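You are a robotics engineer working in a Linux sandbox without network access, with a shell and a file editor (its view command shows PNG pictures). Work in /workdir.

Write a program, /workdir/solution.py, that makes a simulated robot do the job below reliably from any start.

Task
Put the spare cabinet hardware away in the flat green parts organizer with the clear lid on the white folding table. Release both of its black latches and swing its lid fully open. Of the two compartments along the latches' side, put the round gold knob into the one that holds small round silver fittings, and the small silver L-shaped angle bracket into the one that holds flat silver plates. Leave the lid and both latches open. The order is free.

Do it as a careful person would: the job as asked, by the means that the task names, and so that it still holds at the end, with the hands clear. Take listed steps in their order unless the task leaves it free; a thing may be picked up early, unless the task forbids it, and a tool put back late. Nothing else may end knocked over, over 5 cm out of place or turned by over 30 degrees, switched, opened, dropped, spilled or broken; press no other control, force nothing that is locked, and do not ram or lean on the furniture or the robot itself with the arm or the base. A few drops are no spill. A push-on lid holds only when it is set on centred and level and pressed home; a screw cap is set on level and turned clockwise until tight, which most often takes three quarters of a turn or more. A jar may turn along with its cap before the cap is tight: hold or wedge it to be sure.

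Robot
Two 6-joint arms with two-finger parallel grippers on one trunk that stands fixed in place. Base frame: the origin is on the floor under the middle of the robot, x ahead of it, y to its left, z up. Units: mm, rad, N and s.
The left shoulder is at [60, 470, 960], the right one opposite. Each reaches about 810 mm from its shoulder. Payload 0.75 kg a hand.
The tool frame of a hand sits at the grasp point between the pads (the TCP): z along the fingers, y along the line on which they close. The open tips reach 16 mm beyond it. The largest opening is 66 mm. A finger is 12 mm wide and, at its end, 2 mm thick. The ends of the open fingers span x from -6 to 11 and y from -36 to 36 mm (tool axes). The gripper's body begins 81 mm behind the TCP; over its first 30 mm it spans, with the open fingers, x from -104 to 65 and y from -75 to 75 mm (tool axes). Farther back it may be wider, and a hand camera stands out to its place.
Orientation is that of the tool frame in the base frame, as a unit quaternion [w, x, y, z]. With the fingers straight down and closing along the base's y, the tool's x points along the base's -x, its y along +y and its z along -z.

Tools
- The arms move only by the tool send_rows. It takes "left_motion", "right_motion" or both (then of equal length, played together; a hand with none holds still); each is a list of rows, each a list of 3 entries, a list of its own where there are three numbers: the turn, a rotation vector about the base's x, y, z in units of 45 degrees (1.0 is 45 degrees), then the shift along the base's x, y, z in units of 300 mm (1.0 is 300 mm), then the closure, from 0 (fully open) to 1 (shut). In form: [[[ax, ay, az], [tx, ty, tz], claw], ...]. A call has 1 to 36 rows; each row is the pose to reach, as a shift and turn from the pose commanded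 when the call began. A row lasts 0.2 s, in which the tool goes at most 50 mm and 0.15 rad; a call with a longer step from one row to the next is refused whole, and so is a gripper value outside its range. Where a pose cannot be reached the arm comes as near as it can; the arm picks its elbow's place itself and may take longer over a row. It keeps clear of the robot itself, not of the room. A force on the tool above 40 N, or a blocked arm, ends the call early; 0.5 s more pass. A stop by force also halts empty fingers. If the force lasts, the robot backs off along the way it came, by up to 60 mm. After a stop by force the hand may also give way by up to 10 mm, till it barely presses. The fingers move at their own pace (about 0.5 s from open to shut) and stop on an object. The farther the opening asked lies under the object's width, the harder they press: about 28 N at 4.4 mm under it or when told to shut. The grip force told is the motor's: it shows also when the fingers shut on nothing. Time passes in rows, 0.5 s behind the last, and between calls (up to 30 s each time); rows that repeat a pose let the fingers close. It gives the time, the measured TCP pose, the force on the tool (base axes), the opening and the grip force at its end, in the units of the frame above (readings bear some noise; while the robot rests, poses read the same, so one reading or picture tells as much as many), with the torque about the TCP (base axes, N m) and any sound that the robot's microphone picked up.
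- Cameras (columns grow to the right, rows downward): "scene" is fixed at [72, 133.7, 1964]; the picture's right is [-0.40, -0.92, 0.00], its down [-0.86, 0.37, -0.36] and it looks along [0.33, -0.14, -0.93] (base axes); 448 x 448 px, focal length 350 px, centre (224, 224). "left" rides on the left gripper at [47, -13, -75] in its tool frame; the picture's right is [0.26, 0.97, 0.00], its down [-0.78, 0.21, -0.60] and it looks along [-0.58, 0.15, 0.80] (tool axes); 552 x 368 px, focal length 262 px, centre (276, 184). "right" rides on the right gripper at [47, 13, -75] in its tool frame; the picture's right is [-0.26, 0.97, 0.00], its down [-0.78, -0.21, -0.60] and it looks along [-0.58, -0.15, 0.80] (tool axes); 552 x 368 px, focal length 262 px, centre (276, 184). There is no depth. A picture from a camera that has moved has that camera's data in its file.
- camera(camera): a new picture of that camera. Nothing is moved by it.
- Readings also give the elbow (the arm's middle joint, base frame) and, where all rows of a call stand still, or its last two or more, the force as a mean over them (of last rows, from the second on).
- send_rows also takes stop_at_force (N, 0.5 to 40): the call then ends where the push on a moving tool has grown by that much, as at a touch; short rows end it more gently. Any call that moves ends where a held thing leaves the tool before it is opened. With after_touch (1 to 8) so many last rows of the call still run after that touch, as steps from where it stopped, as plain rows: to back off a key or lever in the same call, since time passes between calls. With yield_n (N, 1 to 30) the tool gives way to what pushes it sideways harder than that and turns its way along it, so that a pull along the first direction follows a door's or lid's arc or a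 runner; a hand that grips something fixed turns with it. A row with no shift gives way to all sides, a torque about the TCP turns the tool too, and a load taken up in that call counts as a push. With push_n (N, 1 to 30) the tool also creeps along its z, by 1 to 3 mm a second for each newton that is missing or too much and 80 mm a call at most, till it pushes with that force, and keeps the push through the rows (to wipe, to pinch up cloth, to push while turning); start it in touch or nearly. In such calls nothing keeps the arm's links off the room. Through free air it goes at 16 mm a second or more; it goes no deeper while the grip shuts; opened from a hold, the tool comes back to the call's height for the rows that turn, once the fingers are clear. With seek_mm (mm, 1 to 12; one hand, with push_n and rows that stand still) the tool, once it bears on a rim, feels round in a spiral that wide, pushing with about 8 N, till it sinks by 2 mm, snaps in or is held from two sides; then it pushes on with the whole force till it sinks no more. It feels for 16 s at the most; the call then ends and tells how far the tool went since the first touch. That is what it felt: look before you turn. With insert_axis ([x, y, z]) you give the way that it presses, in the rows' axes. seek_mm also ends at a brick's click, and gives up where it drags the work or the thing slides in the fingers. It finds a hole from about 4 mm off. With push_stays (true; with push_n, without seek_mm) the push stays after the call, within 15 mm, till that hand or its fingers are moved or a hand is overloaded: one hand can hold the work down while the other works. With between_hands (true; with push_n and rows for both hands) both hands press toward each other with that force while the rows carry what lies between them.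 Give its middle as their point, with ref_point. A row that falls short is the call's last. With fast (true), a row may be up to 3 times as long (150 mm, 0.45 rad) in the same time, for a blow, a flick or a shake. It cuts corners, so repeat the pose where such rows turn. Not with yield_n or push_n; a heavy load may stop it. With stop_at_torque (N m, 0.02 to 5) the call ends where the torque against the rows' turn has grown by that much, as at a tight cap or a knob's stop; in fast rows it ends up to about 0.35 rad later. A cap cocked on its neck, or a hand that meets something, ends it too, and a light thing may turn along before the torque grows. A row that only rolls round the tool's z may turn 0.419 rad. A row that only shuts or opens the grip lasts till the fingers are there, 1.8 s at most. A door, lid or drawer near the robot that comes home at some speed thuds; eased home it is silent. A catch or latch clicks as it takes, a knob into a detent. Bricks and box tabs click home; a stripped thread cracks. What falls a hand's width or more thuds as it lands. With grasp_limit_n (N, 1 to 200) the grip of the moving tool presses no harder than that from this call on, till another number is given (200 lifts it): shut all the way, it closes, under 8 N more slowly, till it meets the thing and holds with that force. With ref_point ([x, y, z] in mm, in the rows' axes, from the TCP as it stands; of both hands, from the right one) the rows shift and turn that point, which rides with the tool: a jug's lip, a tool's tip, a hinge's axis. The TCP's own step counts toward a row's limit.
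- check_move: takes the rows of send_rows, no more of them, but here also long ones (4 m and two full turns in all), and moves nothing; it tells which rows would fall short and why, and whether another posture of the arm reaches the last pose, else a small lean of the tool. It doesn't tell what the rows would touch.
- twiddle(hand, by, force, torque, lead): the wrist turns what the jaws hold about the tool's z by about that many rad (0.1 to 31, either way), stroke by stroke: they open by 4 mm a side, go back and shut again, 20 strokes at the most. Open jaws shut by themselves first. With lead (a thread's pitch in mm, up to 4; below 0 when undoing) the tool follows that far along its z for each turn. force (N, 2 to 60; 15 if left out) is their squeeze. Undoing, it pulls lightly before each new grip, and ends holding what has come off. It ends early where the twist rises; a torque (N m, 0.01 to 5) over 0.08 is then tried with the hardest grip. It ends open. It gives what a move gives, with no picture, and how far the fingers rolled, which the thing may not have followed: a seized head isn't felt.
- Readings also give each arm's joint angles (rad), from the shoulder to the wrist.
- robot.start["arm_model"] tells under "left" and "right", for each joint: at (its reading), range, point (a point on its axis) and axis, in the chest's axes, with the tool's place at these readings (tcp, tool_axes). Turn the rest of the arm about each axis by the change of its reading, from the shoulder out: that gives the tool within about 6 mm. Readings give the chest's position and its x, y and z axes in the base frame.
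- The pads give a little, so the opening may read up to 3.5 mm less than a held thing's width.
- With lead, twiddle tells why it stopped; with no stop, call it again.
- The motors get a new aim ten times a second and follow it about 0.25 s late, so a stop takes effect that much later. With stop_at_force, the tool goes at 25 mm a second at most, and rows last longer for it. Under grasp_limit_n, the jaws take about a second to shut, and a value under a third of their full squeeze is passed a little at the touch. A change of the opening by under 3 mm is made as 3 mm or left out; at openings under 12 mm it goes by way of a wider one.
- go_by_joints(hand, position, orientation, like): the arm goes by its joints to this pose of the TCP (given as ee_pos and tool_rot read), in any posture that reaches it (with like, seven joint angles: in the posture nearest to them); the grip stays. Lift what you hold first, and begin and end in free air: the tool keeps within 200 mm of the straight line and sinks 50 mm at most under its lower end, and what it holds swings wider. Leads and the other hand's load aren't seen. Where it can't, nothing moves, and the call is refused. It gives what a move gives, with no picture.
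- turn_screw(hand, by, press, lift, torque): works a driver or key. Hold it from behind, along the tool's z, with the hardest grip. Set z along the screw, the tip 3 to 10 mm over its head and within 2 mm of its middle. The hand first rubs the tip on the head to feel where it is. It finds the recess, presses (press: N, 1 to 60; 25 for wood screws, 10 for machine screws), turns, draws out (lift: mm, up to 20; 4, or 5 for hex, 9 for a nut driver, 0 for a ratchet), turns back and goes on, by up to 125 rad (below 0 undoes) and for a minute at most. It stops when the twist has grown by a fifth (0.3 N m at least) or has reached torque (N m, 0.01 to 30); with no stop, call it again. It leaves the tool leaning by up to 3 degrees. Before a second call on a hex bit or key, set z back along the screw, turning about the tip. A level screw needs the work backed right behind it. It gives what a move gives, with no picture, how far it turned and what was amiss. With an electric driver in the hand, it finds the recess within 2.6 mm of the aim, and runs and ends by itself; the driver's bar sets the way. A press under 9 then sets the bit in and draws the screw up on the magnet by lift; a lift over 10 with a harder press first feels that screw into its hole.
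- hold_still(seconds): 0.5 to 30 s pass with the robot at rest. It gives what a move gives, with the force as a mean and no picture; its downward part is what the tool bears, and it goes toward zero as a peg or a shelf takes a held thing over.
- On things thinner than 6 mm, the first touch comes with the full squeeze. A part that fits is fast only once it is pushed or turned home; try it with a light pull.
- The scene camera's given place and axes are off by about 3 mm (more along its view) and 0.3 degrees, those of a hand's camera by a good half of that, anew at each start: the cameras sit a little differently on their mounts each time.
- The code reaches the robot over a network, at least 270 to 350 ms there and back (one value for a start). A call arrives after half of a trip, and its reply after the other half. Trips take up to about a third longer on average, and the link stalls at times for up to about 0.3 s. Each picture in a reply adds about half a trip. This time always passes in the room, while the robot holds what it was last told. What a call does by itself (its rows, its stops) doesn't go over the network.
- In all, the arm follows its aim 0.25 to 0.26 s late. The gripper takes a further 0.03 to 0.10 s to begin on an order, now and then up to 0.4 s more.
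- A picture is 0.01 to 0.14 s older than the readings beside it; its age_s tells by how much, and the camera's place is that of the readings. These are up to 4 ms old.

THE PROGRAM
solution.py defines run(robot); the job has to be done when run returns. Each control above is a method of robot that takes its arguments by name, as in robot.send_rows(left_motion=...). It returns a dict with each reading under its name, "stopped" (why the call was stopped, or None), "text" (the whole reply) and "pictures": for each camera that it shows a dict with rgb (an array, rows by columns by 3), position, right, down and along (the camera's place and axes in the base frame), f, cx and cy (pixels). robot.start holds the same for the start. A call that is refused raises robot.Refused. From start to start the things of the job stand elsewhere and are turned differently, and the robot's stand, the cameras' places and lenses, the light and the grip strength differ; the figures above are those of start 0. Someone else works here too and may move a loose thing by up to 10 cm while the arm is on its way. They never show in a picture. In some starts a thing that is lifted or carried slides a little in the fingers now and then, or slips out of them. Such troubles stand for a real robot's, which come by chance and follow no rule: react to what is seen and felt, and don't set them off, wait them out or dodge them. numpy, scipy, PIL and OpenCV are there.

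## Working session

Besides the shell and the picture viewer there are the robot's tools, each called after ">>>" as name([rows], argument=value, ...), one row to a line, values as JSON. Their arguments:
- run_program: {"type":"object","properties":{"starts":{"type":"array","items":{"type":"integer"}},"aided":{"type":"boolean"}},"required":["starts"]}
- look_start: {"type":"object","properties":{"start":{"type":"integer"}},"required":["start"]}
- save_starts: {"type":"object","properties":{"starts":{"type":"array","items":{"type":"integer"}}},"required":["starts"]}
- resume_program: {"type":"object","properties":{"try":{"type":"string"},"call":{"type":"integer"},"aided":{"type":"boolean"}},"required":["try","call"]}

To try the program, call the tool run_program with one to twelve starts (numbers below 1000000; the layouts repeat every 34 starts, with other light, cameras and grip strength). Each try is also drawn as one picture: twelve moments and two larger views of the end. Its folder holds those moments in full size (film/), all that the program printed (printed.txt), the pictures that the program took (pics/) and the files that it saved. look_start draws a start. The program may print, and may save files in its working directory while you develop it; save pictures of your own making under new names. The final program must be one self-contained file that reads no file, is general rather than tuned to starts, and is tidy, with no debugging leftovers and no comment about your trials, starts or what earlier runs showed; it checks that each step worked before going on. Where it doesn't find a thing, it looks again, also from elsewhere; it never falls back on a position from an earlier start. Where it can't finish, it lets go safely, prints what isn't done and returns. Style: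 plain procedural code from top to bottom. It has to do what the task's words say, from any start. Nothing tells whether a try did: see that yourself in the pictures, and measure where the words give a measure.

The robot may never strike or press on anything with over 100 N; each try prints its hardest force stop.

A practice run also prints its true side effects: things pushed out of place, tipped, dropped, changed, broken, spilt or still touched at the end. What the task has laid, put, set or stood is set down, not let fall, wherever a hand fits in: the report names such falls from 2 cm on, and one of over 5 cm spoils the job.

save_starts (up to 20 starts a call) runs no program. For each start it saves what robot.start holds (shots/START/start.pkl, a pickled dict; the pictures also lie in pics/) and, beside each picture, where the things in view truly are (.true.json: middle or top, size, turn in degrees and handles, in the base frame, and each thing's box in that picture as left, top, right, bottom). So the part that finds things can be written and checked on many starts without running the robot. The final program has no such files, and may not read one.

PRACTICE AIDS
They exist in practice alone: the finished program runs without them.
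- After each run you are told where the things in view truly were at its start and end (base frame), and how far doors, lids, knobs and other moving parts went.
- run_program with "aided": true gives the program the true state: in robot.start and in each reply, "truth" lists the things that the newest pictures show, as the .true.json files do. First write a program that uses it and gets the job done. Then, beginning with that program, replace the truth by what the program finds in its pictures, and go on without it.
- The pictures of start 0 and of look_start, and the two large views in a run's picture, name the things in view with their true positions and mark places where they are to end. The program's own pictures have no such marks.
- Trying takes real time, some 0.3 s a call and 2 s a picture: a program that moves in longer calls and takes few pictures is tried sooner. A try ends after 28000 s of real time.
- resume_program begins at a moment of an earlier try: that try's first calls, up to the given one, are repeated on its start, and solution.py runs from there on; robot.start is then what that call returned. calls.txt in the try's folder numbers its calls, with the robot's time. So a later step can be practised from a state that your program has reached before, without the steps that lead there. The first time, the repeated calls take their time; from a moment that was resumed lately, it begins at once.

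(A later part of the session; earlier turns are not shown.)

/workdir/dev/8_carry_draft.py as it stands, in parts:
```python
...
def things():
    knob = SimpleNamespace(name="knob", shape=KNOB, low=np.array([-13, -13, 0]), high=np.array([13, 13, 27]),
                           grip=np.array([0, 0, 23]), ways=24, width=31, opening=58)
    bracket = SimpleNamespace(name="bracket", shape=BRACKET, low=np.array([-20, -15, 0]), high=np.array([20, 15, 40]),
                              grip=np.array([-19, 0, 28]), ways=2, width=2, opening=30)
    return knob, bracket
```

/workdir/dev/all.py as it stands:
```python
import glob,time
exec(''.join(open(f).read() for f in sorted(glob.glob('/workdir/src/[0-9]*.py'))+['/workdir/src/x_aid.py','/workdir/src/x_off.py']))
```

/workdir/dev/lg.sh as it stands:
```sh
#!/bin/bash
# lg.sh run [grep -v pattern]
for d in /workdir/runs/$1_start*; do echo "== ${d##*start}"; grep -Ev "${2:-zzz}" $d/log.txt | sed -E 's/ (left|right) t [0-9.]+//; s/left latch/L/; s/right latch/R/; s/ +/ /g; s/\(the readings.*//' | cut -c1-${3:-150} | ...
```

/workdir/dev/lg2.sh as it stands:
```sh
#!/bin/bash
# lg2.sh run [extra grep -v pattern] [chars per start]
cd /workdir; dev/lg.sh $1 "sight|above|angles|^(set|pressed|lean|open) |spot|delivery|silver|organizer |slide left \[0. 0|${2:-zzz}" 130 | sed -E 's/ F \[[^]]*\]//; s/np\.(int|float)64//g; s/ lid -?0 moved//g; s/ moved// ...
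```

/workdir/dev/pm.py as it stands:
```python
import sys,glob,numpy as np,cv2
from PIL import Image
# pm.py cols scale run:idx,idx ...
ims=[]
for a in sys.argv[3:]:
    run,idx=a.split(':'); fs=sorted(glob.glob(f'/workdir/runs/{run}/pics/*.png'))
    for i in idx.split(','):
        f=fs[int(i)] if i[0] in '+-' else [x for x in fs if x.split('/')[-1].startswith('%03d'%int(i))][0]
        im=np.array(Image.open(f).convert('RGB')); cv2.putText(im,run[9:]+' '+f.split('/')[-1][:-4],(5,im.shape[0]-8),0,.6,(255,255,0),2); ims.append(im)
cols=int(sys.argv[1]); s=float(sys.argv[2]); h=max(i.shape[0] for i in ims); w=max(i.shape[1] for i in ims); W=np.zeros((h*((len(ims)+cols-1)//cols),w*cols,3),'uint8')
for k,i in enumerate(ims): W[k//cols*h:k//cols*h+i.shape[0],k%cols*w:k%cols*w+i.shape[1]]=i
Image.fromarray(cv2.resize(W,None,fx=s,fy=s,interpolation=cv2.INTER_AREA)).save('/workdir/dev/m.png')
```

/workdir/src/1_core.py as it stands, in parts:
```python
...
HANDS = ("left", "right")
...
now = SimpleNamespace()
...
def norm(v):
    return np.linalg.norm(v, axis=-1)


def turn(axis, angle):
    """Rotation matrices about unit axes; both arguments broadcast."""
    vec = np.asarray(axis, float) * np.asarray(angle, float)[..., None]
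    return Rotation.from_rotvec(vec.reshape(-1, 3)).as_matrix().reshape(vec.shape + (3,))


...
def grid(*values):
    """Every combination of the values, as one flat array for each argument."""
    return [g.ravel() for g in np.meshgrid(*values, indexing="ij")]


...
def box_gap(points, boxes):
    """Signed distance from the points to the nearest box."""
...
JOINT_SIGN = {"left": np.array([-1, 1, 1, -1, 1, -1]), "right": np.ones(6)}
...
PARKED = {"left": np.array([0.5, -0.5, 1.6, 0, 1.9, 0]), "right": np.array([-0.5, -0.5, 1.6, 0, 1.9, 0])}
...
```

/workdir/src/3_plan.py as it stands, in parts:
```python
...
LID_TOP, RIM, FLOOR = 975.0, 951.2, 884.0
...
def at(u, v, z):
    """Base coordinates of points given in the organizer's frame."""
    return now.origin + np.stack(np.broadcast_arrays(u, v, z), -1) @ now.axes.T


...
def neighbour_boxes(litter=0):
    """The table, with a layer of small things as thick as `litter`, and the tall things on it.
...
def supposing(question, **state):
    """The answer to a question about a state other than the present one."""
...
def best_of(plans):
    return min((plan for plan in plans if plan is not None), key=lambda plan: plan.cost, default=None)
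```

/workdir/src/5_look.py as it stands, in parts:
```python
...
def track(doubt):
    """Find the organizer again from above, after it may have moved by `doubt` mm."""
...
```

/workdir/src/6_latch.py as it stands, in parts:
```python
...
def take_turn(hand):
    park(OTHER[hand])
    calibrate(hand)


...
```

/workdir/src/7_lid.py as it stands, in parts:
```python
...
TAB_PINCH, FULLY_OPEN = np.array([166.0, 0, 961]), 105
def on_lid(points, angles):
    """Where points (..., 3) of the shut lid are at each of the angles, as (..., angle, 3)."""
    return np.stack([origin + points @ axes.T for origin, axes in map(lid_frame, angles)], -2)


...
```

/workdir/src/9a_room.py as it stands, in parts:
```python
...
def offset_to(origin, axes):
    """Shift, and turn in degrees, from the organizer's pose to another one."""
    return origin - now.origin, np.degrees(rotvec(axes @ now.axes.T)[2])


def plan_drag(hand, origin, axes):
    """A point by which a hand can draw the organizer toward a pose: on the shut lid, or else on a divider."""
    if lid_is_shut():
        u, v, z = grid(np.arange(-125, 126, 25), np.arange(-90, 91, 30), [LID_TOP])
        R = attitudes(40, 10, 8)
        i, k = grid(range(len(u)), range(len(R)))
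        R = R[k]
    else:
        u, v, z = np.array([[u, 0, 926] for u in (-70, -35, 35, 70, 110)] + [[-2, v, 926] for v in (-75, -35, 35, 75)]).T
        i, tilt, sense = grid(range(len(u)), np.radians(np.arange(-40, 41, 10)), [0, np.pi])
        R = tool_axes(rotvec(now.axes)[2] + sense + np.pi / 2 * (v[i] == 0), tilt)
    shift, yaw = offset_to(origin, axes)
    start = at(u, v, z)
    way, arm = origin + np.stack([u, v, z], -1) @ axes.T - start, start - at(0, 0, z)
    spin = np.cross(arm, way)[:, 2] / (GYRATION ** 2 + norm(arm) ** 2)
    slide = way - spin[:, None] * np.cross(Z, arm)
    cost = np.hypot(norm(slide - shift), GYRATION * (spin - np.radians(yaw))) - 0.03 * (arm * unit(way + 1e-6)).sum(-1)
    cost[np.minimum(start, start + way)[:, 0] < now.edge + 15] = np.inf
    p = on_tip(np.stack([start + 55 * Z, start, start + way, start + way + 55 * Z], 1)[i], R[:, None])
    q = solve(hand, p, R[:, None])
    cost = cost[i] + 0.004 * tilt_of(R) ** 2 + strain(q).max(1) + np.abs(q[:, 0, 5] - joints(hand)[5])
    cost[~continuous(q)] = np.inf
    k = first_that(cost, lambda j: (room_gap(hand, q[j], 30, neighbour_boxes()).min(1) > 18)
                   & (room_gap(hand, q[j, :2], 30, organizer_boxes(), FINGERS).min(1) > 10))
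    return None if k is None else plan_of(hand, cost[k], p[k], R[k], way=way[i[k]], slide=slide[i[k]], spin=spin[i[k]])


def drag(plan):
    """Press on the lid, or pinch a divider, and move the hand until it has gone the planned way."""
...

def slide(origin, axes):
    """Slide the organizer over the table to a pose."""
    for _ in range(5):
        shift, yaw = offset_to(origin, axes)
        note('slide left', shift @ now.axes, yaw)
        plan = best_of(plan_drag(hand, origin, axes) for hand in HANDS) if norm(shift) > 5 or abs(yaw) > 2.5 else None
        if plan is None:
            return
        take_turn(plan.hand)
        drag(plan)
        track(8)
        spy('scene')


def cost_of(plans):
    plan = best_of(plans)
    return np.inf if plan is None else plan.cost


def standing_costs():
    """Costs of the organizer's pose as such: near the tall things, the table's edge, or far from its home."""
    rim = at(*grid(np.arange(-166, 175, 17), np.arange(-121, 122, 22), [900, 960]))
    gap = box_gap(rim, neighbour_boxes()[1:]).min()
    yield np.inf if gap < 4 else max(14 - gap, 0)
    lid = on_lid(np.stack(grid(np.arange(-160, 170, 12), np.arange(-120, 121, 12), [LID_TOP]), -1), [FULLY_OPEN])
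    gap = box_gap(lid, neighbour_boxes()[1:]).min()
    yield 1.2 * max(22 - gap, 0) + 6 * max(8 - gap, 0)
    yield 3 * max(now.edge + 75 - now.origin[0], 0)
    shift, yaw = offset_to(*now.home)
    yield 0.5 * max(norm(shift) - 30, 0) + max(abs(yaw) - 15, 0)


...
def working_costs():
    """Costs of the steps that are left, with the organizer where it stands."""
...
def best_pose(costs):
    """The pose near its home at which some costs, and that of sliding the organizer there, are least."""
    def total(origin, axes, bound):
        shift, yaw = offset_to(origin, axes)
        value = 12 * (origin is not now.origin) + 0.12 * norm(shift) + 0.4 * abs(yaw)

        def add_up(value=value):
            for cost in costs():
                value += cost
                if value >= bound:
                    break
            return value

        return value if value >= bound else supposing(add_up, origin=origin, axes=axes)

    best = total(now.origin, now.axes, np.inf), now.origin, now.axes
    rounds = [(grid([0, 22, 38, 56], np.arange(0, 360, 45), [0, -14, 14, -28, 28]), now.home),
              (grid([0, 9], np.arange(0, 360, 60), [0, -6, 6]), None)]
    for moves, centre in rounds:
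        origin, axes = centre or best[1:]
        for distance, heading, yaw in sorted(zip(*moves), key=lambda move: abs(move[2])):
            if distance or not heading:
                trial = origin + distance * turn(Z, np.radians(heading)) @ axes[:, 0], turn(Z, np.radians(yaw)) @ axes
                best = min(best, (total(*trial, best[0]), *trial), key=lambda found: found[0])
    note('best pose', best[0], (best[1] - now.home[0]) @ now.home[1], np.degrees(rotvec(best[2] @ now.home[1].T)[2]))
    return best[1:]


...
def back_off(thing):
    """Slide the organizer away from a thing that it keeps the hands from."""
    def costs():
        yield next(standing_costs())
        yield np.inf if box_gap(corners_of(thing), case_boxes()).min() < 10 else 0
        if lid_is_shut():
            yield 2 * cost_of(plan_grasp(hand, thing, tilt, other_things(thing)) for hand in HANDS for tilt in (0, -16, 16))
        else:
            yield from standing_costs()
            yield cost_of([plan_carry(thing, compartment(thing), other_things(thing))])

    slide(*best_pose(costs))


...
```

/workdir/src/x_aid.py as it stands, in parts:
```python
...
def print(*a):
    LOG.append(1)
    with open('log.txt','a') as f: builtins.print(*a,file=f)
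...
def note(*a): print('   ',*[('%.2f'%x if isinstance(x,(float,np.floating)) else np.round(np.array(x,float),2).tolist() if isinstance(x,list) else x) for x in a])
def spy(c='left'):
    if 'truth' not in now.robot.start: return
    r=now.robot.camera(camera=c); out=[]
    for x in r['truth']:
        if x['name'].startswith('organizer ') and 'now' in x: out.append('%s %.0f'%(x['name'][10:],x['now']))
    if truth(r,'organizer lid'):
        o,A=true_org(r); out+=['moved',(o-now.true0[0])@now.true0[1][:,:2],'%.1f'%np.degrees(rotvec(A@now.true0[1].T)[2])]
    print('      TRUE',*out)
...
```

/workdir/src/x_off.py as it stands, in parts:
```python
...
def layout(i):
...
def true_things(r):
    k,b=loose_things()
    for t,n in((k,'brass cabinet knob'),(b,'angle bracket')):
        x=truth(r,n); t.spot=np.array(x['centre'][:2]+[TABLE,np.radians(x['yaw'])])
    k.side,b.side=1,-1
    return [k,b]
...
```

```bash
cd /workdir; cat > dev/p11.py <<'E'
exec(open('/workdir/dev/all.py').read())
import sys
def setq(hand,q): now.reading=dict(now.reading); now.reading[hand+'_joint angles']=np.insert(q*JOINT_SIGN[hand],2,0).tolist()
i=int(sys.argv[1]); r=layout(i); now.things=true_things(r); now.home=now.origin,now.axes
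for h in HANDS: setq(h,PARKED[h])
out=[]
def costs():
    L=[]
    for c in working_costs():
        L.append(c)
        if not np.isfinite(c): return None
    return L
for yaw in (-70,-56,-42,-28,-14,0,14,28,42,56,70,84):
  for dx in (-90,-60,-30,0):
    for dy in (-30,0,30,60,90,120):
        o=now.home[0]+[dx,dy,0]; A=turn(Z,np.radians(yaw))@now.home[1]
        L=supposing(costs,origin=o,axes=A)
        if L: out.append((sum(L)+0.12*np.hypot(dx,dy)+.4*abs(yaw),dx,dy,yaw,np.round(L).astype(int).tolist()))
out.sort(); print(i,len(out),time.process_time())
for o in out[:8]: print('%.0f'%o[0],*o[1:])
for o in sorted(out,key=lambda o:np.hypot(o[1],o[2])+2*abs(o[3]))[:4]: print('  near %.0f'%o[0],*o[1:])
E
export OMP_NUM_THREADS=1; python dev/p11.py 3 > dev/a.txt & python dev/p11.py 26; wait; cat dev/a.txt
```

```text
26 45 100.477145973
133 -30 60 -56 [0, 0, 0, 60, 0, 3, 0, 13, 6, 12, 1, 7]
134 -60 60 -56 [0, 0, 0, 68, 0, 3, 0, 10, 5, 6, 1, 8]
145 -60 30 -70 [0, 0, 0, 74, 1, 3, 0, 8, 1, 13, 1, 8]
149 -30 60 -70 [0, 0, 0, 74, 0, 6, 0, 11, 3, 11, 0, 8]
149 -60 60 -70 [0, 0, 0, 82, 1, 3, 0, 7, 3, 6, 0, 8]
151 -60 60 -42 [0, 0, 0, 54, 0, 3, 0, 13, 10, 31, 5, 8]
154 -60 30 -56 [0, 0, 0, 60, 0, 3, 0, 25, 6, 18, 4, 8]
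155 -30 60 -42 [0, 0, 0, 46, 0, 3, 0, 16, 16, 37, 6, 7]
  near 200 0 30 -56 [0, 0, 0, 41, 0, 4, 0, 68, 19, 31, 4, 7]
  near 223 -90 30 -28 [0, 0, 41, 45, 0, 25, 0, 9, 13, 31, 25, 10]
  near 155 -30 60 -42 [0, 0, 0, 46, 0, 3, 0, 16, 16, 37, 6, 7]
  near 164 -30 30 -56 [0, 0, 0, 47, 0, 3, 0, 34, 10, 31, 4, 8]
3 87 107.015189122
110 -30 30 56 [0, 0, 0, 47, 0, 13, 0, 3, 14, 0, 0, 6]
114 0 30 56 [0, 0, 0, 41, 0, 17, 0, 2, 19, 0, 3, 5]
121 -60 30 56 [0, 0, 0, 60, 0, 10, 0, 3, 12, 0, 0, 6]
124 -60 30 42 [0, 12, 0, 46, 0, 14, 0, 3, 19, 0, 0, 6]
126 -30 30 70 [0, 3, 0, 61, 0, 8, 0, 2, 12, 0, 0, 6]
131 0 30 70 [0, 12, 0, 55, 0, 10, 0, 2, 13, 0, 1, 5]
131 -60 60 42 [0, 0, 0, 54, 0, 21, 0, 8, 14, 0, 1, 6]
131 -30 60 56 [0, 0, 0, 60, 0, 18, 0, 3, 12, 0, 3, 6]
  near 197 0 0 56 [0, 89, 0, 41, 0, 12, 0, 2, 24, 0, 1, 5]
  near 162 0 30 42 [0, 13, 0, 27, 0, 25, 0, 10, 58, 0, 3, 5]
  near 349 -30 0 42 [0, 224, 0, 27, 0, 13, 0, 3, 57, 0, 0, 5]
  near 137 -30 30 42 [0, 21, 0, 33, 0, 18, 0, 4, 32, 0, 1, 5]
```

```bash
cd /workdir; python - <<'E'
def sub(f,a,b,n=1):
    s=open(f).read(); assert s.count(a)>=1,(f,a); s=s.replace(a,b) if n==0 else s.replace(a,b,n); open(f,'w').write(s)
f='src/9a_room.py'
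sub(f,'''def plan_drag(''','''def shifted_by(shift, spin):
    """The organizer's pose after a shift and a turn in rad."""
    return dict(origin=now.origin + shift, axes=turn(Z, spin) @ now.axes)


def case_gap():
    """Clearance between the case and the tall things."""
    return box_gap(at(*grid(np.arange(-166, 175, 17), np.arange(-121, 122, 22), [900, 960])), neighbour_boxes()[1:]).min()


def lid_gap(angle):
    lid = np.stack(grid(np.arange(-160, 170, 12), np.arange(-120, 121, 12), [LID_TOP]), -1)
    return box_gap(on_lid(lid, [angle]), neighbour_boxes()[1:]).min()


def plan_drag(''')
sub(f,'''    cost[np.minimum(start, start + way)''','''    for share in (0.5, 1):
        gaps = [supposing(lambda: min(case_gap(), lid_gap(now.lid)), **shifted_by(share * a, share * b)) for a, b in zip(slide, spin)]
        cost += 1.5 * np.maximum(8 - np.array(gaps), 0)
    cost[np.minimum(start, start + way)''')
s=open(f).read()
i,j=s.index('def slide('),s.index('def cost_of')
s=s[:i]+'''def slide(origin, axes, tolerance=5):
    """Slide the organizer over the table to a pose, in moderate steps."""
    shift, yaw = offset_to(origin, axes)
    for _ in range(4 + int(abs(yaw) / 15 + norm(shift) / 50)):
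        note('slide left', shift @ now.axes, yaw)
        if norm(shift) < tolerance and abs(yaw) < tolerance / 2:
            return
        share = 1 / max(1, abs(yaw) / 25, norm(shift) / 70)
        plan = best_of(plan_drag(hand, **shifted_by(share * shift, share * np.radians(yaw))) for hand in HANDS)
        if plan is None:
            return
        take_turn(plan.hand)
        drag(plan)
        track(8)
        spy('scene')
        shift, yaw = offset_to(origin, axes)


'''+s[j:]
i,j=s.index("    rim = at(*grid(np.arange(-166"),s.index("    yield 3 * max(now.edge + 75")
s=s[:i]+'''    gap = case_gap()
    yield np.inf if gap < 4 else max(14 - gap, 0)
    gap = lid_gap(FULLY_OPEN)
    yield 1.2 * max(22 - gap, 0) + 6 * max(8 - gap, 0)
'''+s[j:]
s=s.replace('''              (grid([0, 9], np''','''              (grid([40, 68], np.arange(0, 360, 45), [-42, 42, -56, 56]), now.home),
              (grid([0, 9], np''')
open(f,'w').write(s)
sub('src/9b_main.py','slide(*best_pose(costs))','slide(*best_pose(costs), tolerance=9)')
E
./mk e22
```

```text
(no output)
```

>>> run_program(starts=[7,26,3,11,1], aided=true)

```text
start 7: the program ran to its end; ended at 589 s after 285 calls; force stops 0; side effects: none; picture: runs/030_start7/film.png
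truly, at the start (base frame, mm): organizer left latch middle [419.0, -166.0, 957.0], turned to 0.0 degrees (shut 0.0, open 60.0); organizer right latch middle [548.0, -179.0, 957.0], turned to 0.0 degrees (shut 0.0, open 60.0); organizer lid middle [500.0, -16.0, 970.0], turned to -0.0 degrees (shut 0.0, open 105.0); brass cabinet knob middle [458.0, 212.0, 893.0], turned -1.0 degrees; organizer's front right compartment top [549.0, -95.0, 884.0], turned -4.0 degrees; angle bracket middle [323.0, 211.0, 900.0], turned -96.0 degrees; green parts cup middle [370.0, 460.0, 935.0], turned -90.0 degrees; impact driver middle [430.0, -300.0, 1018.0], turned 10.0 degrees; cam fitting middle [355.0, 475.0, 890.0], turned -95.0 degrees; cam fitting middle [354.0, 446.0, 890.0], turned -88.0 degrees; twist drill bit middle [350.0, -470.0, 884.0], turned -90.0 degrees; cam fitting middle [385.0, 475.0, 890.0], turned -93.0 degrees; cam fitting middle [386.0, 444.0, 890.0], turned -93.0 degrees; impact driver chuck middle [509.0, -286.0, 1071.0], turned to 0.0 degrees (shut 0.0, open 360.0); carpenter pencil middle [367.0, 380.0, 883.0], turned 0.0 degrees; lid middle [600.0, -490.0, 1120.0], turned -90.0 degrees
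truly, at the end (base frame, mm): organizer left latch middle [329.0, -158.0, 941.0], turned to 60.0 degrees (shut 0.0, open 60.0); organizer right latch middle [449.0, -208.0, 941.0], turned to 59.4 degrees (shut 0.0, open 60.0); organizer lid middle [544.0, 190.0, 1105.0], turned to 105.0 degrees (shut 0.0, open 105.0); brass cabinet knob middle [477.0, -103.0, 897.0], turned -91.0 degrees; organizer's front right compartment top [484.0, -102.0, 884.0], turned -21.0 degrees; angle bracket middle [382.0, -57.0, 906.0], turned -125.0 degrees; organizer's front left compartment top [379.0, -58.0, 884.0], turned -21.0 degrees; green parts cup middle [370.0, 460.0, 935.0], turned -90.0 degrees; twist drill bit middle [350.0, -470.0, 884.0], turned -90.0 degrees; plinth clip pack middle [450.0, 590.0, 896.0], turned 0.0 degrees; impact driver middle [430.0, -300.0, 1018.0], turned 10.0 degrees; carpenter pencil middle [368.0, 380.0, 883.0], turned 0.0 degrees; impact driver chuck middle [509.0, -286.0, 1071.0], turned to 0.0 degrees (shut 0.0, open 360.0); water bottle middle [600.0, -490.0, 1001.0], turned -90.0 degrees; cup hinge middle [401.0, 300.0, 888.0], turned -30.0 degrees; impact driver battery middle [435.0, -299.0, 908.0], turned 10.0 degrees
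truly, parts that move: organizer left latch turns from 0 (shut) to 60 (open) degrees: 0 at the start, 0 to 60 on the way, 60 at the end; organizer right latch turns from 0 (shut) to 60 (open) degrees: 0 at the start, 0 to 60 on the way, 59.4 at the end; organizer lid turns from 0 (shut) to 105 (open) degrees: -0 at the start, -0 to 105 on the way, 105 at the end; impact driver chuck turns from 0 (shut) to 360 (open) degrees: 0 at the start, 0 to 0 on the way, 0 at the end; impact driver direction switch slides from 0 (shut) to 7 (open) mm: 0 at the start, 0 to 0 on the way, 0 at the end; impact driver battery release catch turns from 0 (shut) to 14 (open) degrees: -0 at the start, -0 to -0 on the way, -0 at the end; impact driver trigger slides from 0 (shut) to 8 (open) mm: -0 at the start, -0 to -0 on the way, -0 at the end
cpu 141 t 587

start 26: the program ran to its end; ended at 822 s after 408 calls; force stops 0; side effects: organizer was pushed out of place; picture: runs/030_start26/film.png
truly, at the start (base frame, mm): organizer left latch middle [478.0, -144.0, 957.0], turned to 0.0 degrees (shut 0.0, open 60.0); organizer right latch middle [559.0, -43.0, 957.0], turned to 0.0 degrees (shut 0.0, open 60.0); organizer lid middle [395.0, 5.0, 970.0], turned to -0.0 degrees (shut 0.0, open 105.0); brass cabinet knob middle [364.0, 255.0, 893.0], turned -137.0 degrees; organizer's front right compartment top [489.0, 3.0, 884.0], turned 53.0 degrees; angle bracket middle [288.0, 237.0, 900.0], turned 34.0 degrees; green parts cup middle [320.0, 510.0, 935.0], turned -90.0 degrees; lid middle [550.0, -440.0, 1120.0], turned -90.0 degrees; impact driver middle [380.0, -250.0, 1018.0], turned 10.0 degrees; cam fitting middle [304.0, 496.0, 890.0], turned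 -88.0 degrees; cam fitting middle [336.0, 494.0, 890.0], turned -93.0 degrees; cam fitting middle [305.0, 525.0, 890.0], turned -95.0 degrees; cam fitting middle [335.0, 525.0, 890.0], turned -93.0 degrees; carpenter pencil middle [317.0, 430.0, 883.0], turned 0.0 degrees; twist drill bit middle [300.0, -420.0, 884.0], turned -90.0 degrees; impact driver chuck middle [459.0, -236.0, 1071.0], turned to 0.0 degrees (shut 0.0, open 360.0)
truly, at the end (base frame, mm): organizer left latch middle [339.0, -192.0, 941.0], turned to 60.0 degrees (shut 0.0, open 60.0); organizer right latch middle [468.0, -181.0, 941.0], turned to 58.5 degrees (shut 0.0, open 60.0); organizer lid middle [371.0, 216.0, 1105.0], turned to 105.0 degrees (shut 0.0, open 105.0); brass cabinet knob middle [456.0, -68.0, 897.0], turned 87.0 degrees; organizer's front right compartment top [451.0, -71.0, 884.0], turned 7.0 degrees; angle bracket middle [346.0, -76.0, 907.0], turned -50.0 degrees; organizer's front left compartment top [338.0, -80.0, 884.0], turned 7.0 degrees; green parts cup middle [320.0, 510.0, 935.0], turned -90.0 degrees; cam fitting middle [305.0, 525.0, 890.0], turned -95.0 degrees; cam fitting middle [335.0, 525.0, 890.0], turned -93.0 degrees; plinth clip pack middle [400.0, 640.0, 896.0], turned 0.0 degrees; carpenter pencil middle [318.0, 430.0, 883.0], turned 0.0 degrees; twist drill bit middle [300.0, -420.0, 884.0], turned -90.0 degrees; cup hinge middle [350.0, 350.0, 888.0], turned -30.0 degrees; impact driver middle [380.0, -250.0, 1018.0], turned 10.0 degrees; water bottle middle [550.0, -440.0, 1001.0], turned -90.0 degrees
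truly, parts that move: organizer left latch turns from 0 (shut) to 60 (open) degrees: 0 at the start, 0 to 60 on the way, 60 at the end; organizer right latch turns from 0 (shut) to 60 (open) degrees: 0 at the start, 0 to 60 on the way, 58.5 at the end; organizer lid turns from 0 (shut) to 105 (open) degrees: -0 at the start, -0 to 105 on the way, 105 at the end; impact driver chuck turns from 0 (shut) to 360 (open) degrees: 0 at the start, 0 to 0 on the way, 0 at the end; open hinge carton front flap turns from 0 (shut) to 120 (open) degrees: 62 at the start, 61 to 62 on the way, 61 at the end; impact driver trigger slides from 0 (shut) to 8 (open) mm: -0 at the start, -0 to -0 on the way, -0 at the end; impact driver battery release catch turns from 0 (shut) to 14 (open) degrees: -0 at the start, -0 to -0 on the way, -0 at the end; impact driver direction switch slides from 0 (shut) to 7 (open) mm: 0 at the start, 0 to 0 on the way, 0 at the end
cpu 166 t 820

start 3: the program ran to its end; ended at 805 s after 399 calls; force stops 0; side effects: organizer was pushed out of place; picture: runs/030_start3/film.png
truly, at the start (base frame, mm): organizer left latch middle [600.0, -196.0, 957.0], turned to 0.0 degrees (shut 0.0, open 60.0); organizer right latch middle [518.0, -96.0, 957.0], turned to 0.0 degrees (shut 0.0, open 60.0); organizer lid middle [437.0, -246.0, 970.0], turned to -0.0 degrees (shut 0.0, open 105.0); brass cabinet knob middle [444.0, 15.0, 893.0], turned -28.0 degrees; organizer's front right compartment top [458.0, -155.0, 884.0], turned 131.0 degrees; angle bracket middle [345.0, 3.0, 900.0], turned -180.0 degrees; impact driver middle [430.0, -500.0, 1018.0], turned 10.0 degrees; impact driver chuck middle [509.0, -486.0, 1071.0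], turned to 0.0 degrees (shut 0.0, open 360.0); impact driver battery middle [435.0, -499.0, 908.0], turned 10.0 degrees; door damper middle [390.0, -364.0, 891.0], turned 131.0 degrees; plinth clip pack middle [450.0, 390.0, 896.0], turned 0.0 degrees; impact driver battery release catch middle [494.0, -489.0, 908.0], turned to -0.0 degrees (shut 0.0, open 14.0); green parts cup middle [370.0, 260.0, 935.0], turned -90.0 degrees; fluted dowel middle [330.0, -291.0, 889.0], turned 134.0 degrees; door damper middle [439.0, -324.0, 891.0], turned 133.0 degrees; fluted dowel middle [301.0, -254.0, 889.0], turned 127.0 degrees
truly, at the end (base frame, mm): organizer left latch middle [443.0, -22.0, 941.0], turned to 60.0 degrees (shut 0.0, open 60.0); organizer right latch middle [315.0, -47.0, 941.0], turned to 60.0 degrees (shut 0.0, open 60.0); organizer lid middle [456.0, -431.0, 1105.0], turned to 105.0 degrees (shut 0.0, open 105.0); brass cabinet knob middle [346.0, -152.0, 897.0], turned 161.0 degrees; organizer's front right compartment top [344.0, -155.0, 884.0], turned -167.0 degrees; angle bracket middle [459.0, -132.0, 907.0], turned -119.0 degrees; organizer's front left compartment top [456.0, -133.0, 884.0], turned -167.0 degrees; impact driver middle [430.0, -500.0, 1018.0], turned 10.0 degrees; impact driver chuck middle [509.0, -486.0, 1071.0], turned to 0.0 degrees (shut 0.0, open 360.0); twist drill bit middle [350.0, -670.0, 884.0], turned -90.0 degrees; impact driver battery middle [435.0, -499.0, 908.0], turned 10.0 degrees; lid middle [600.0, -690.0, 1120.0], turned -90.0 degrees; fluted dowel middle [359.0, -345.0, 889.0], turned -171.0 degrees; fluted dowel middle [405.0, -335.0, 889.0], turned -163.0 degrees; plinth clip pack middle [450.0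, 390.0, 896.0], turned 0.0 degrees; fluted dowel middle [345.0, -285.0, 889.0], turned -171.0 degrees
truly, parts that move: organizer left latch turns from 0 (shut) to 60 (open) degrees: 0 at the start, 0 to 60 on the way, 60 at the end; organizer right latch turns from 0 (shut) to 60 (open) degrees: 0 at the start, 0 to 60 on the way, 60 at the end; organizer lid turns from 0 (shut) to 105 (open) degrees: -0 at the start, -0 to 105 on the way, 105 at the end; impact driver chuck turns from 0 (shut) to 360 (open) degrees: 0 at the start, 0 to 0 on the way, 0 at the end; impact driver battery release catch turns from 0 (shut) to 14 (open) degrees: -0 at the start, -0 to -0 on the way, -0 at the end; impact driver direction switch slides from 0 (shut) to 7 (open) mm: 0 at the start, 0 to 0 on the way, 0 at the end; impact driver trigger slides from 0 (shut) to 8 (open) mm: -0 at the start, -0 to -0 on the way, -0 at the end
cpu 121 t 802

start 11: the program ran to its end; ended at 490 s after 234 calls; force stops 0; side effects: none; picture: runs/030_start11/film.png
truly, at the start (base frame, mm): organizer left latch middle [328.0, -107.0, 957.0], turned to 0.0 degrees (shut 0.0, open 60.0); organizer right latch middle [457.0, -117.0, 957.0], turned to 0.0 degrees (shut 0.0, open 60.0); organizer lid middle [406.0, 45.0, 970.0], turned to -0.0 degrees (shut 0.0, open 105.0); brass cabinet knob middle [382.0, 277.0, 893.0], turned -122.0 degrees; organizer's front right compartment top [456.0, -33.0, 884.0], turned -3.0 degrees; angle bracket middle [311.0, 272.0, 900.0], turned 131.0 degrees; organizer's front left compartment top [343.0, -24.0, 884.0], turned -3.0 degrees; green parts cup middle [320.0, 510.0, 935.0], turned -90.0 degrees; lid middle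 [550.0, -440.0, 1120.0], turned -90.0 degrees; impact driver middle [380.0, -250.0, 1018.0], turned 10.0 degrees; cam fitting middle [304.0, 496.0, 890.0], turned -88.0 degrees; cam fitting middle [336.0, 494.0, 890.0], turned -93.0 degrees; cam fitting middle [305.0, 525.0, 890.0], turned -95.0 degrees; cam fitting middle [335.0, 525.0, 890.0], turned -93.0 degrees; carpenter pencil middle [317.0, 430.0, 883.0], turned 0.0 degrees; twist drill bit middle [300.0, -420.0, 884.0], turned -90.0 degrees
truly, at the end (base frame, mm): organizer left latch middle [270.0, -118.0, 941.0], turned to 60.0 degrees (shut 0.0, open 60.0); organizer right latch middle [397.0, -146.0, 941.0], turned to 60.0 degrees (shut 0.0, open 60.0); organizer lid middle [419.0, 263.0, 1105.0], turned to 105.0 degrees (shut 0.0, open 105.0); brass cabinet knob middle [411.0, -34.0, 897.0], turned -126.0 degrees; organizer's front right compartment top [413.0, -35.0, 884.0], turned -10.0 degrees; angle bracket middle [305.0, -9.0, 907.0], turned -68.0 degrees; organizer's front left compartment top [301.0, -11.0, 884.0], turned -10.0 degrees; green parts cup middle [320.0, 510.0, 935.0], turned -90.0 degrees; twist drill bit middle [300.0, -420.0, 884.0], turned -90.0 degrees; plinth clip pack middle [397.0, 645.0, 896.0], turned 2.0 degrees; carpenter pencil middle [317.0, 430.0, 883.0], turned 0.0 degrees; impact driver middle [380.0, -250.0, 1018.0], turned 10.0 degrees; cup hinge middle [350.0, 350.0, 888.0], turned -30.0 degrees; water bottle middle [550.0, -440.0, 1001.0], turned -90.0 degrees; impact driver chuck middle [459.0, -236.0, 1071.0], turned to 0.0 degrees (shut 0.0, open 360.0); hinge pack middle [510.0, 425.0, 919.0], turned 9.0 degrees
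truly, parts that move: organizer left latch turns from 0 (shut) to 60 (open) degrees: 0 at the start, 0 to 60 on the way, 60 at the end; organizer right latch turns from 0 (shut) to 60 (open) degrees: 0 at the start, 0 to 60 on the way, 60 at the end; organizer lid turns from 0 (shut) to 105 (open) degrees: -0 at the start, -0 to 105 on the way, 105 at the end; impact driver chuck turns from 0 (shut) to 360 (open) degrees: 0 at the start, 0 to 0 on the way, 0 at the end; open hinge carton front flap turns from 0 (shut) to 120 (open) degrees: 62 at the start, 61.3 to 62 on the way, 61.3 at the end; open hinge carton right flap turns from 0 (shut) to 120 (open) degrees: 92 at the start, 92 to 92.1 on the way, 92.1 at the end; impact driver battery release catch turns from 0 (shut) to 14 (open) degrees: -0 at the start, -0 to -0 on the way, -0 at the end; impact driver direction switch slides from 0 (shut) to 7 (open) mm: 0 at the start, 0 to 0 on the way, 0 at the end
cpu 156 t 488

start 1: the program ran to its end; ended at 340 s after 184 calls; force stops 0; side effects: none; picture: runs/030_start1/film.png
truly, at the start (base frame, mm): organizer left latch middle [467.0, 89.0, 957.0], turned to 0.0 degrees (shut 0.0, open 60.0); organizer right latch middle [337.0, 79.0, 957.0], turned to 0.0 degrees (shut 0.0, open 60.0); organizer lid middle [414.0, -73.0, 970.0], turned to -0.0 degrees (shut 0.0, open 105.0); brass cabinet knob middle [405.0, 222.0, 893.0], turned 88.0 degrees; organizer's front right compartment top [351.0, -3.0, 884.0], turned -174.0 degrees; angle bracket middle [339.0, 206.0, 900.0], turned -102.0 degrees; green parts cup middle [370.0, 460.0, 935.0], turned -90.0 degrees; impact driver middle [430.0, -300.0, 1018.0], turned 10.0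 degrees; cam fitting middle [355.0, 475.0, 890.0], turned -95.0 degrees; cam fitting middle [354.0, 446.0, 890.0], turned -88.0 degrees; twist drill bit middle [350.0, -470.0, 884.0], turned -90.0 degrees; cam fitting middle [385.0, 475.0, 890.0], turned -93.0 degrees; cam fitting middle [386.0, 444.0, 890.0], turned -93.0 degrees; impact driver chuck middle [509.0, -286.0, 1071.0], turned to 0.0 degrees (shut 0.0, open 360.0); carpenter pencil middle [367.0, 380.0, 883.0], turned 0.0 degrees; lid middle [600.0, -490.0, 1120.0], turned -90.0 degrees
truly, at the end (base frame, mm): organizer left latch middle [452.0, 149.0, 941.0], turned to 60.0 degrees (shut 0.0, open 60.0); organizer right latch middle [323.0, 132.0, 941.0], turned to 60.0 degrees (shut 0.0, open 60.0); organizer lid middle [438.0, -260.0, 1105.0], turned to 105.0 degrees (shut 0.0, open 105.0); brass cabinet knob middle [345.0, 22.0, 897.0], turned 60.0 degrees; organizer's front right compartment top [345.0, 23.0, 884.0], turned -171.0 degrees; angle bracket middle [459.0, 35.0, 907.0], turned 3.0 degrees; organizer's front left compartment top [458.0, 37.0, 884.0], turned -171.0 degrees; green parts cup middle [370.0, 460.0, 935.0], turned -90.0 degrees; twist drill bit middle [350.0, -470.0, 884.0], turned -90.0 degrees; impact driver middle [430.0, -300.0, 1018.0], turned 10.0 degrees; lid middle [600.0, -490.0, 1120.0], turned -90.0 degrees; carpenter pencil middle [368.0, 380.0, 883.0], turned 0.0 degrees; impact driver chuck middle [509.0, -286.0, 1071.0], turned to 0.0 degrees (shut 0.0, open 360.0); water bottle middle [600.0, -490.0, 1001.0], turned -90.0 degrees; impact driver battery middle [435.0, -299.0, 908.0], turned 10.0 degrees; cup hinge middle [400.0, 300.0, 888.0], turned -30.0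 degrees
truly, parts that move: organizer left latch turns from 0 (shut) to 60 (open) degrees: 0 at the start, 0 to 60 on the way, 60 at the end; organizer right latch turns from 0 (shut) to 60 (open) degrees: 0 at the start, 0 to 60 on the way, 60 at the end; organizer lid turns from 0 (shut) to 105 (open) degrees: -0 at the start, -0 to 105 on the way, 105 at the end; impact driver chuck turns from 0 (shut) to 360 (open) degrees: 0 at the start, 0 to 0 on the way, 0 at the end; impact driver battery release catch turns from 0 (shut) to 14 (open) degrees: -0 at the start, -0 to -0 on the way, -0 at the end
cpu 57 t 338
```

```bash
cd /workdir; dev/lg2.sh 030 'to tab|^pinch|at thing|spread|^flat|^drag|TRUE|latch|lid angle|raised|gripped|^put|swung|slide left' 1700; for s in 3 26; do tail -12 runs/030_start$s/log.txt | cut -c1-110; done; grep -h -E "^open|^lever" runs/030*/log.txt | cut -c1-100 | sed -E 's/tip \[[^]]*\]//; s/(left|right) t [0-9.]+//' | paste - - - | sed -E 's/ +/ /g; s/, /,/g'
```

```text
== 1; best pose 55.15 [42.5 7.8] 6; best pose 25.71 [52.7 11.5] 4.67; lift left 2.19 tilt 28 roll -1 last 36.0; swing right 30.72 last 104.5 u 120 v 85; carry bracket left 7.72 -16 [445.1 58.9 884. 6.4]; holds 395.78; carry knob left 0.78 0 [333.8 40.3 884. 6. ]; home [-52.1 -9.2] -4.81; best pose 27.80 [31. 0. 0.] 0; cpu 57 t 338; 
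== 11; best pose 66.49 [ -8.7 -35.8] -8; better place knob 19.49 [454. 525. 880.]; carry knob left 4.10 0 [454. 525. 880. 3.]; better place bracket 46.26 [529. 585. 880.]; carry bracket left 11.22 -24 [529. 585. 880. 5.3]; holds 239.68; best pose 37.19 [ -2. -35.3] -6.43; lift right 4.83 tilt 16 roll -1 last 28.0; swing left 34.83 last 104.5 u 120 v -85; carry knob left 12.38 24 [413.9 -29.9 884. 6.7]; carry bracket left 20.20 16 [302.5 -6.2 884. 5.3]; carry bracket left 16.55 16 [302.5 -6.2 884. 11.4]; holds 105.23; home [ 0. 34.9] 7.04; cpu 156 t 488; 
== 26; best pose 143.36 [-73. 7.5] -56; better place knob 22.82 [462. 540. 880.]; carry knob left 1.74 0 [462. 540. 880. 2.6]; better place bracket 56.52 [417. 315. 880.]; carry bracket left 0.27 0 [417. 315. 880. 1.1]; holds 216.66; better place bracket 57.66 [522. 585. 880.]; carry bracket left 5.32 -16 [522. 585. 880. 6.9]; holds 289.86; best pose 93.74 [-70.6 -1.5] -55.48; lift right 4.99 tilt 16 roll -1 last 28.0; swing left 37.60 last 104.5 u 120 v -85; carry bracket left 17.33 -16 [273. -9. 884. 6.1]; carry bracket left 17.67 -16 [273.1 -9. 884. 5.9]; holds -28.56; NOT HELD True; LOST bracket [507. 573.9 955.5]; carry bracket left 21.09 16 [273. -9. 884. 5.2]; holds 190.82; carry knob left 11.86 16 [386.6 -19.2 884. 4. ]; home [46.1 64.3] 59.07; best pose 36.23 [-30.7 2.2] -14; cpu 166 t 820; 
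== 3; best pose 112.87 [-5. 32.5] 50; better place bracket 21.80 [366. 60. 880.]; carry bracket left 1.45 -8 [366. 60. 880. 6.9]; carry bracket left 1.79 -8 [366. 60. 880. 3.9]; holds 174.39; better place bracket inf None; best pose 63.75 [ 2.2 37.4] 48.10; lift left 19.81 tilt 52 roll -1 last 20.0; swing right 27.48 last 104.5 u 120 v 85; swing right 15 last 108.5 u 120 v 0; swing right 15.06 last 110 u 120 v 0; carry bracket right 25.57 -8 [ 448.5 -129.8 884. 2. ]; carry bracket right 36.05 16 [ 448.5 -129.8 884. 4.2]; holds 123.81; carry knob right 35.82 16 [ 338.5 -159.8 884. 1.8]; LOST knob [431.8 24.6 954.2]; carry knob right 33.91 16 [ 340.7 -161.4 884. 1.8]; carry knob right 10.82 24 [ 340.7 -161.4 884. 2.8]; home [-33.4 -4.7] -68.51; best pose 37.61 [ 4.5 29.8] 6; cpu 121 t 802; 
== 7; best pose 100.24 [ -8.7 -35.8] -14; better place knob 62.46 [ 465. -420. 880.]; carry knob left 12.86 -24 [414.1 -3.2 975. 0.6]; better place knob 31.24 [ 465. -420. 880.]; carry knob right 7.43 -24 [ 465. -420. 880. 6.1]; best pose 41.32 [ 7.6 -37.2] -14.64; lift right 9.80 tilt 10 roll -1 last 20.0; swing left 29.95 last 104.5 u 120 v -85; carry knob right 8.94 16 [ 485.6 -100. 884. 11.6]; carry bracket left 13.35 24 [381.6 -57.7 884. 10.3]; holds -1000000; NOT HELD True; LOST bracket [323.2 234.1 906.5]; carry bracket left 13.35 24 [377.5 -54.1 884. 10.3]; carry bracket left 13.37 24 [377.5 -54.1 884. 10.3]; holds 58.72; NOT HELD True; LOST bracket [382.4 275.8 904.6]; carry bracket left 13.38 24 [377.5 -54. 884. 10.4]; holds 85.26; home [-10.3 37.6] 16.55; cpu 141 t 587; 
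    slide left [ 0.1 -5.2  0. ] -57.77
drag right t 758.1 tip [112.4   1.  920.7] F [-0.1, -1.2, 4.1] w 4.0   
dragged right t 761.8 tip [102.5 -47.2 921.4] F [-21.0, -14.6, -1.7] w 4.0   
    above 1.00 [ 2.6  0.5  4.5 -0.1]
      TRUE left latch 60 right latch 60 lid 105 moved [39.2  7.3] 62.8
    slide left [10.1 43.4  0. ] -57.08
drag right t 786.0 tip [-69.9   0.6 923.9] F [4.2, 1.0, 6.8] w 4.0   
dragged right t 789.8 tip [-60.1  48.1 923.7] F [19.8, 6.8, 10.7] w 4.0   
    above 0.92 [-1.4 -0.5  3.7 -0. ]
      TRUE left latch 60 right latch 60 lid 105 moved [ 1.1 38. ] 61.7
      TRUE left latch 60 right latch 60 lid 105 moved [ 1.1 38. ] 61.7
cpu 121 t 802
    slide left [-17.   30.6   0. ] 36.94
drag right t 774.4 tip [109.8  -1.3 923.2] F [1.0, 2.1, 6.0] w 4.0   
dragged right t 779.9 tip [ 86.5  66.1 922.6] F [-20.0, -13.5, -0.8] w 4.0   
    above 0.98 [ 1.9 -0.  -5.3 -1.5]
      TRUE left latch 60 right latch 58 lid 105 moved [-14.4  18.5] -47.6
    slide left [  3.2 -23.    0. ] 33.84
drag left t 802.5 tip [ -3.9 -76.3 925. ] F [-1.0, 1.1, 6.3] w 3.8   
dragged left t 807.0 tip [ 31.4 -86.4 925. ] F [4.2, 1.7, 6.7] w 3.8   
    above 0.91 [ 0.3 -0.7 -2.5 -1.5]
      TRUE left latch 60 right latch 58 lid 105 moved [ -1.2 -10.4] -46.5
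      TRUE left latch 60 right latch 58 lid 105 moved [ -1.2 -10.4] -46.5
cpu 166 t 820
open 6.6 F [9.1,-16.8,25.2] w 18.9 	open 5.9 F [12.1,-19.9,24.3] w 37.0 	open 5.0 F [12.1,-19.7,24.7] w 49.2 
open 6.0 F [9.9,-17.5,24.2] w 21.5 	open 5.6 F [11.9,-17.8,22.9] w 37.0 	open 4.8 F [13.5,-20.0,22.7] w 49.6 
open 5.9 F [8.3,18.9,23.1] w 23.6 	open 5.6 F [9.9,21.5,21.1] w 38.0 	open 5.2 F [9.6,20.8,22.0] w 49.0 
open 6.1 F [6.2,13.0,21.9] w 23.6 	open 6.0 F [8.9,18.0,23.8] w 37.6 	open 5.1 F [9.9,20.2,22.2] w 49.0 
open 5.6 F [10.3,17.5,23.5] w 23.8 	open 5.6 F [11.9,20.5,22.5] w 37.8 	open 4.9 F [13.0,21.0,23.3] w 49.0 
open 6.8 F [7.2,16.9,27.2] w 21.6 	open 6.0 F [9.6,18.3,23.1] w 37.6 	open 5.0 F [10.5,22.3,21.7] w 48.2 
open 6.7 F [-12.8,-16.8,12.0] w 23.4 	open 6.5 F [-14.5,-17.6,14.7] w 37.1 	open 5.1 F [-16.7,-23.2,16.7] w 48.2 
open 6.9 F [-13.2,-15.1,8.7] w 25.9 	open 6.6 F [-17.6,-20.8,14.4] w 37.8 	open 5.1 F [-18.7,-22.2,16.9] w 48.2 
open 5.9 F [14.6,17.1,22.2] w 20.7 	open 6.0 F [16.4,17.5,21.2] w 37.8 	open 4.7 F [17.6,18.8,20.6] w 49.0 
open 6.4 F [8.8,13.0,25.2] w 25.0 	open 6.1 F [12.9,18.0,22.6] w 37.6 	open 4.8 F [13.8,19.8,21.9] w 50.1 
```

```bash
cd /workdir; for s in 7 26 11 3; do echo $s; grep -E "spot bracket|holds|gripped|at thing|NOT" runs/030_start$s/log.txt | tail -22 | sed -E 's/ +/ /g; s/F \[[^]]*\]//; s/spot bracket//; s/tip//' | cut -c1-70 | paste -sd';' | cut -c1-1100; done; grep -n -B1 -A1 "camera" runs/030_start7/calls.txt | tail -5; ls runs/030_start7/pics/*.png | tail -24 | xargs -n1 basename | tr '\n' ' '; echo; ls runs/030_start26/pics/*.png | tail -52 | head -28 | xargs -n1 basename | tr '\n' ' '
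```

```text
7
gripped right t 417.7  [363.3 166.9 888.4]  w 28.1 ;  [320.3 215.7 880. 4.6] 496.00;  [320.1 212.5 880. 4.6] 340.80;at thing left t 473.9  [-175.2 -206.9 893.5]  w 28.0 ;gripped left t 475.7  [-174.4 -207.6 893.1]  w 1.5 ; holds -1000000.00; NOT HELD True;  [320. 214.9 880. 4.6] 832.06;  [380. 257. 880. 4.6] 881.02;  [378.5 256.9 880. 4.5] 541.21;  [379.2 256.3 880. 4.6] 428.83;at thing left t 513.9  [-233.6 -172.6 892.1]  w 27.5 ;gripped left t 515.5  [-234.1 -173. 892.3]  w 1.5 ; holds 58.72; NOT HELD True;  [383. 254.8 880. 4.6] 868.26;  [381.9 256.9 880. 4.6] 598.65;  [381.4 257.5 880. 4.6] 386.33;at thing left t 552.9  [-234.9 -172.5 893.8]  w 27.5 ;gripped left t 554.6  [-235.1 -173.7 894.8]  w 1.5 ; holds 85.26;  [381.5 -60.1 884. 4.1] 567.25
26
  [521.8 584. 880. 0.6] 585.28;  [521.2 586.7 880. 0.7] 460.10;  [522.3 584.7 880. 0.6] 145.77;  [531.4 587.1 880. 0.5] 154.03;  [522.4 584.8 880. 0.6] 577.63;  [521.6 586.1 880. 0.7] 333.10;  [522.4 583.5 880. 0.6] 202.58;at thing left t 508.3  [-525.1 125.4 891.2]  w 27.6 ;gripped left t 509.9  [-525.3 126. 892.9]  w 1.2 ; holds -28.56; NOT HELD True;  [530.7 587.6 880. 0.5] 160.16;  [522.7 585.9 880. 0.7] 451.96;  [526.7 583.5 880. 0.6] 759.81;  [526.8 582.2 880. 0.6] 419.47;at thing left t 536.2  [-518.6 134.8 892.3]  w 28.0 ;gripped left t 537.8  [-519.2 135.7 892.8]  w 1.2 ; holds 190.82;  [323. -8.1 884. 5.5] 0.00;  [272.7 -4.7 884. 5.2] 633.74;at thing left t 586.0  [-485.5 83. 886.1]  w 56.2 ;gripped left t 587.6  [-486.8 81.4 886.3]  w 28.0 
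11
  [310.6 276.7 880. 2.4] 446.99;at thing left t 88.7  [-227.4 -41.9 889.8]  w 55.9 ;gripped left t 90.4  [-228.9 -40.6 891.4]  w 28.9 ;  [312.4 265.9 880. 2.3] 936.57;  [313.2 267.1 880. 2.3] 487.44;at thing left t 134.9  [-193.6 -101.2 892.6]  w 27.7 ;gripped left t 136.6  [-194. -98.6 893.8]  w 1.1 ; holds 239.68;  [524.9 582.5 880. 5.4] 601.03;  [521.6 596.3 880. 1.5] 401.97;  [521.6 592.4 880. 1.3] 307.08;at thing left t 383.5  [-481.5 -25.3 890.7]  w 55.9 ;gripped left t 385.1  [-481.8 -23.9 892.5]  w 28.9 ;  [527. 581.8 880. 5.3] 635.37;  [525.9 580.9 880. -1. ] 572.82;  [525.2 581.5 880. -1. ] 424.46;at thing left t 444.7  [-565.8 28.6 892. ]  w 27.7 ;gripped left t 446.3  [-565.6 29.2 892.8]  w 1.1 ; holds 105.23;  [304. -7.9 884. 5.1] 571.70
3
  [347. 6.4 880. 6.4] 505.06;  [341.6 8. 880. 3.1] 1060.67;  [340.8 6.8 880. 3.1] 856.90;  [342.1 8.3 880. 3.1] 725.14;at thing left t 67.6  [ 98.9 239.3 890.4]  w 28.1 ;gripped left t 69.2  [ 97.7 238.2 889.6]  w 1.4 ; holds 174.39;  [360.8 59.2 880. 3.9] 989.32;  [368. 62.6 880. 0.9] 607.61;  [368.8 63.3 880. 0.9] 625.35;  [356.3 55.1 880. 3.9] 976.19;  [352.6 55.4 880. 3.9] 713.83;  [354.5 57.5 880. 3.9] 618.04;at thing right t 438.1  [298. -30.6 891.1]  w 28.1 ;gripped right t 439.8  [299.1 -30.7 900.2]  w 1.4 ; holds 123.81;  [ 442.5 -126.7 884. 4.3] 762.02;at thing right t 472.3  [230.3 -88.5 895.5]  w 55.8 ;gripped right t 473.9  [228.2 -88.4 897.8]  w 29.9 ;at thing right t 515.2  [284.6 -23.4 884.1]  w 55.8 ;gripped right t 516.9  [284.7 -22.7 884.6]  w 25.9 
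281:281 574.4 s camera
282-282 587.0 s send_rows
283:283 587.3 s camera
284:284 588.3 s camera
285:285 589.1 s camera
215_right.png 217_right.png 220_right.png 229_right.png 242_right.png 243_right.png 247_left.png 251_left.png 258_left.png 265_scene.png 267_left.png 269_left.png 271_left.png 279_left.png 286_scene.png 288_left.png 291_left.png 299_left.png 301_left.png 312_left.png 313_left.png 315_scene.png 316_scene.png 317_scene.png 
230_right.png 234_right.png 235_right.png 237_scene.png 239_left.png 243_right.png 245_right.png 256_right.png 262_right.png 264_scene.png 267_scene.png 270_scene.png 271_scene.png 273_left.png 275_left.png 279_left.png 281_scene.png 283_left.png 285_left.png 289_left.png 296_left.png 303_scene.png 305_left.png 307_left.png 310_left.png 315_left.png 319_left.png 327_left.png 
```

```bash
cd /workdir; python dev/pm.py 3 0.8 030_start26:275,279,296,307,310,319 030_start7:247,251,258; grep -h "^gripped" runs/*/log.txt | awk '{for(i=1;i<=NF;i++) if($i=="w") print $(i+1)}' | sort -n | awk '$1<8' | uniq -c | tr '\n' ' '; echo; grep -hE "^(drag|dragged|flat|swung) " runs/*/log.txt | awk '{for(i=1;i<=NF;i++) if($i=="w") print $(i+1)}' | sort -n | uniq -c | tr '\n' ' '
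```

```text
      1 0.0       3 1.1       3 1.2       1 1.3      16 1.4      32 1.5       1 1.9       1 2.9 
    180 0.0       1 3.7      23 3.8       2 3.9      19 4.0       1 4.1 
```

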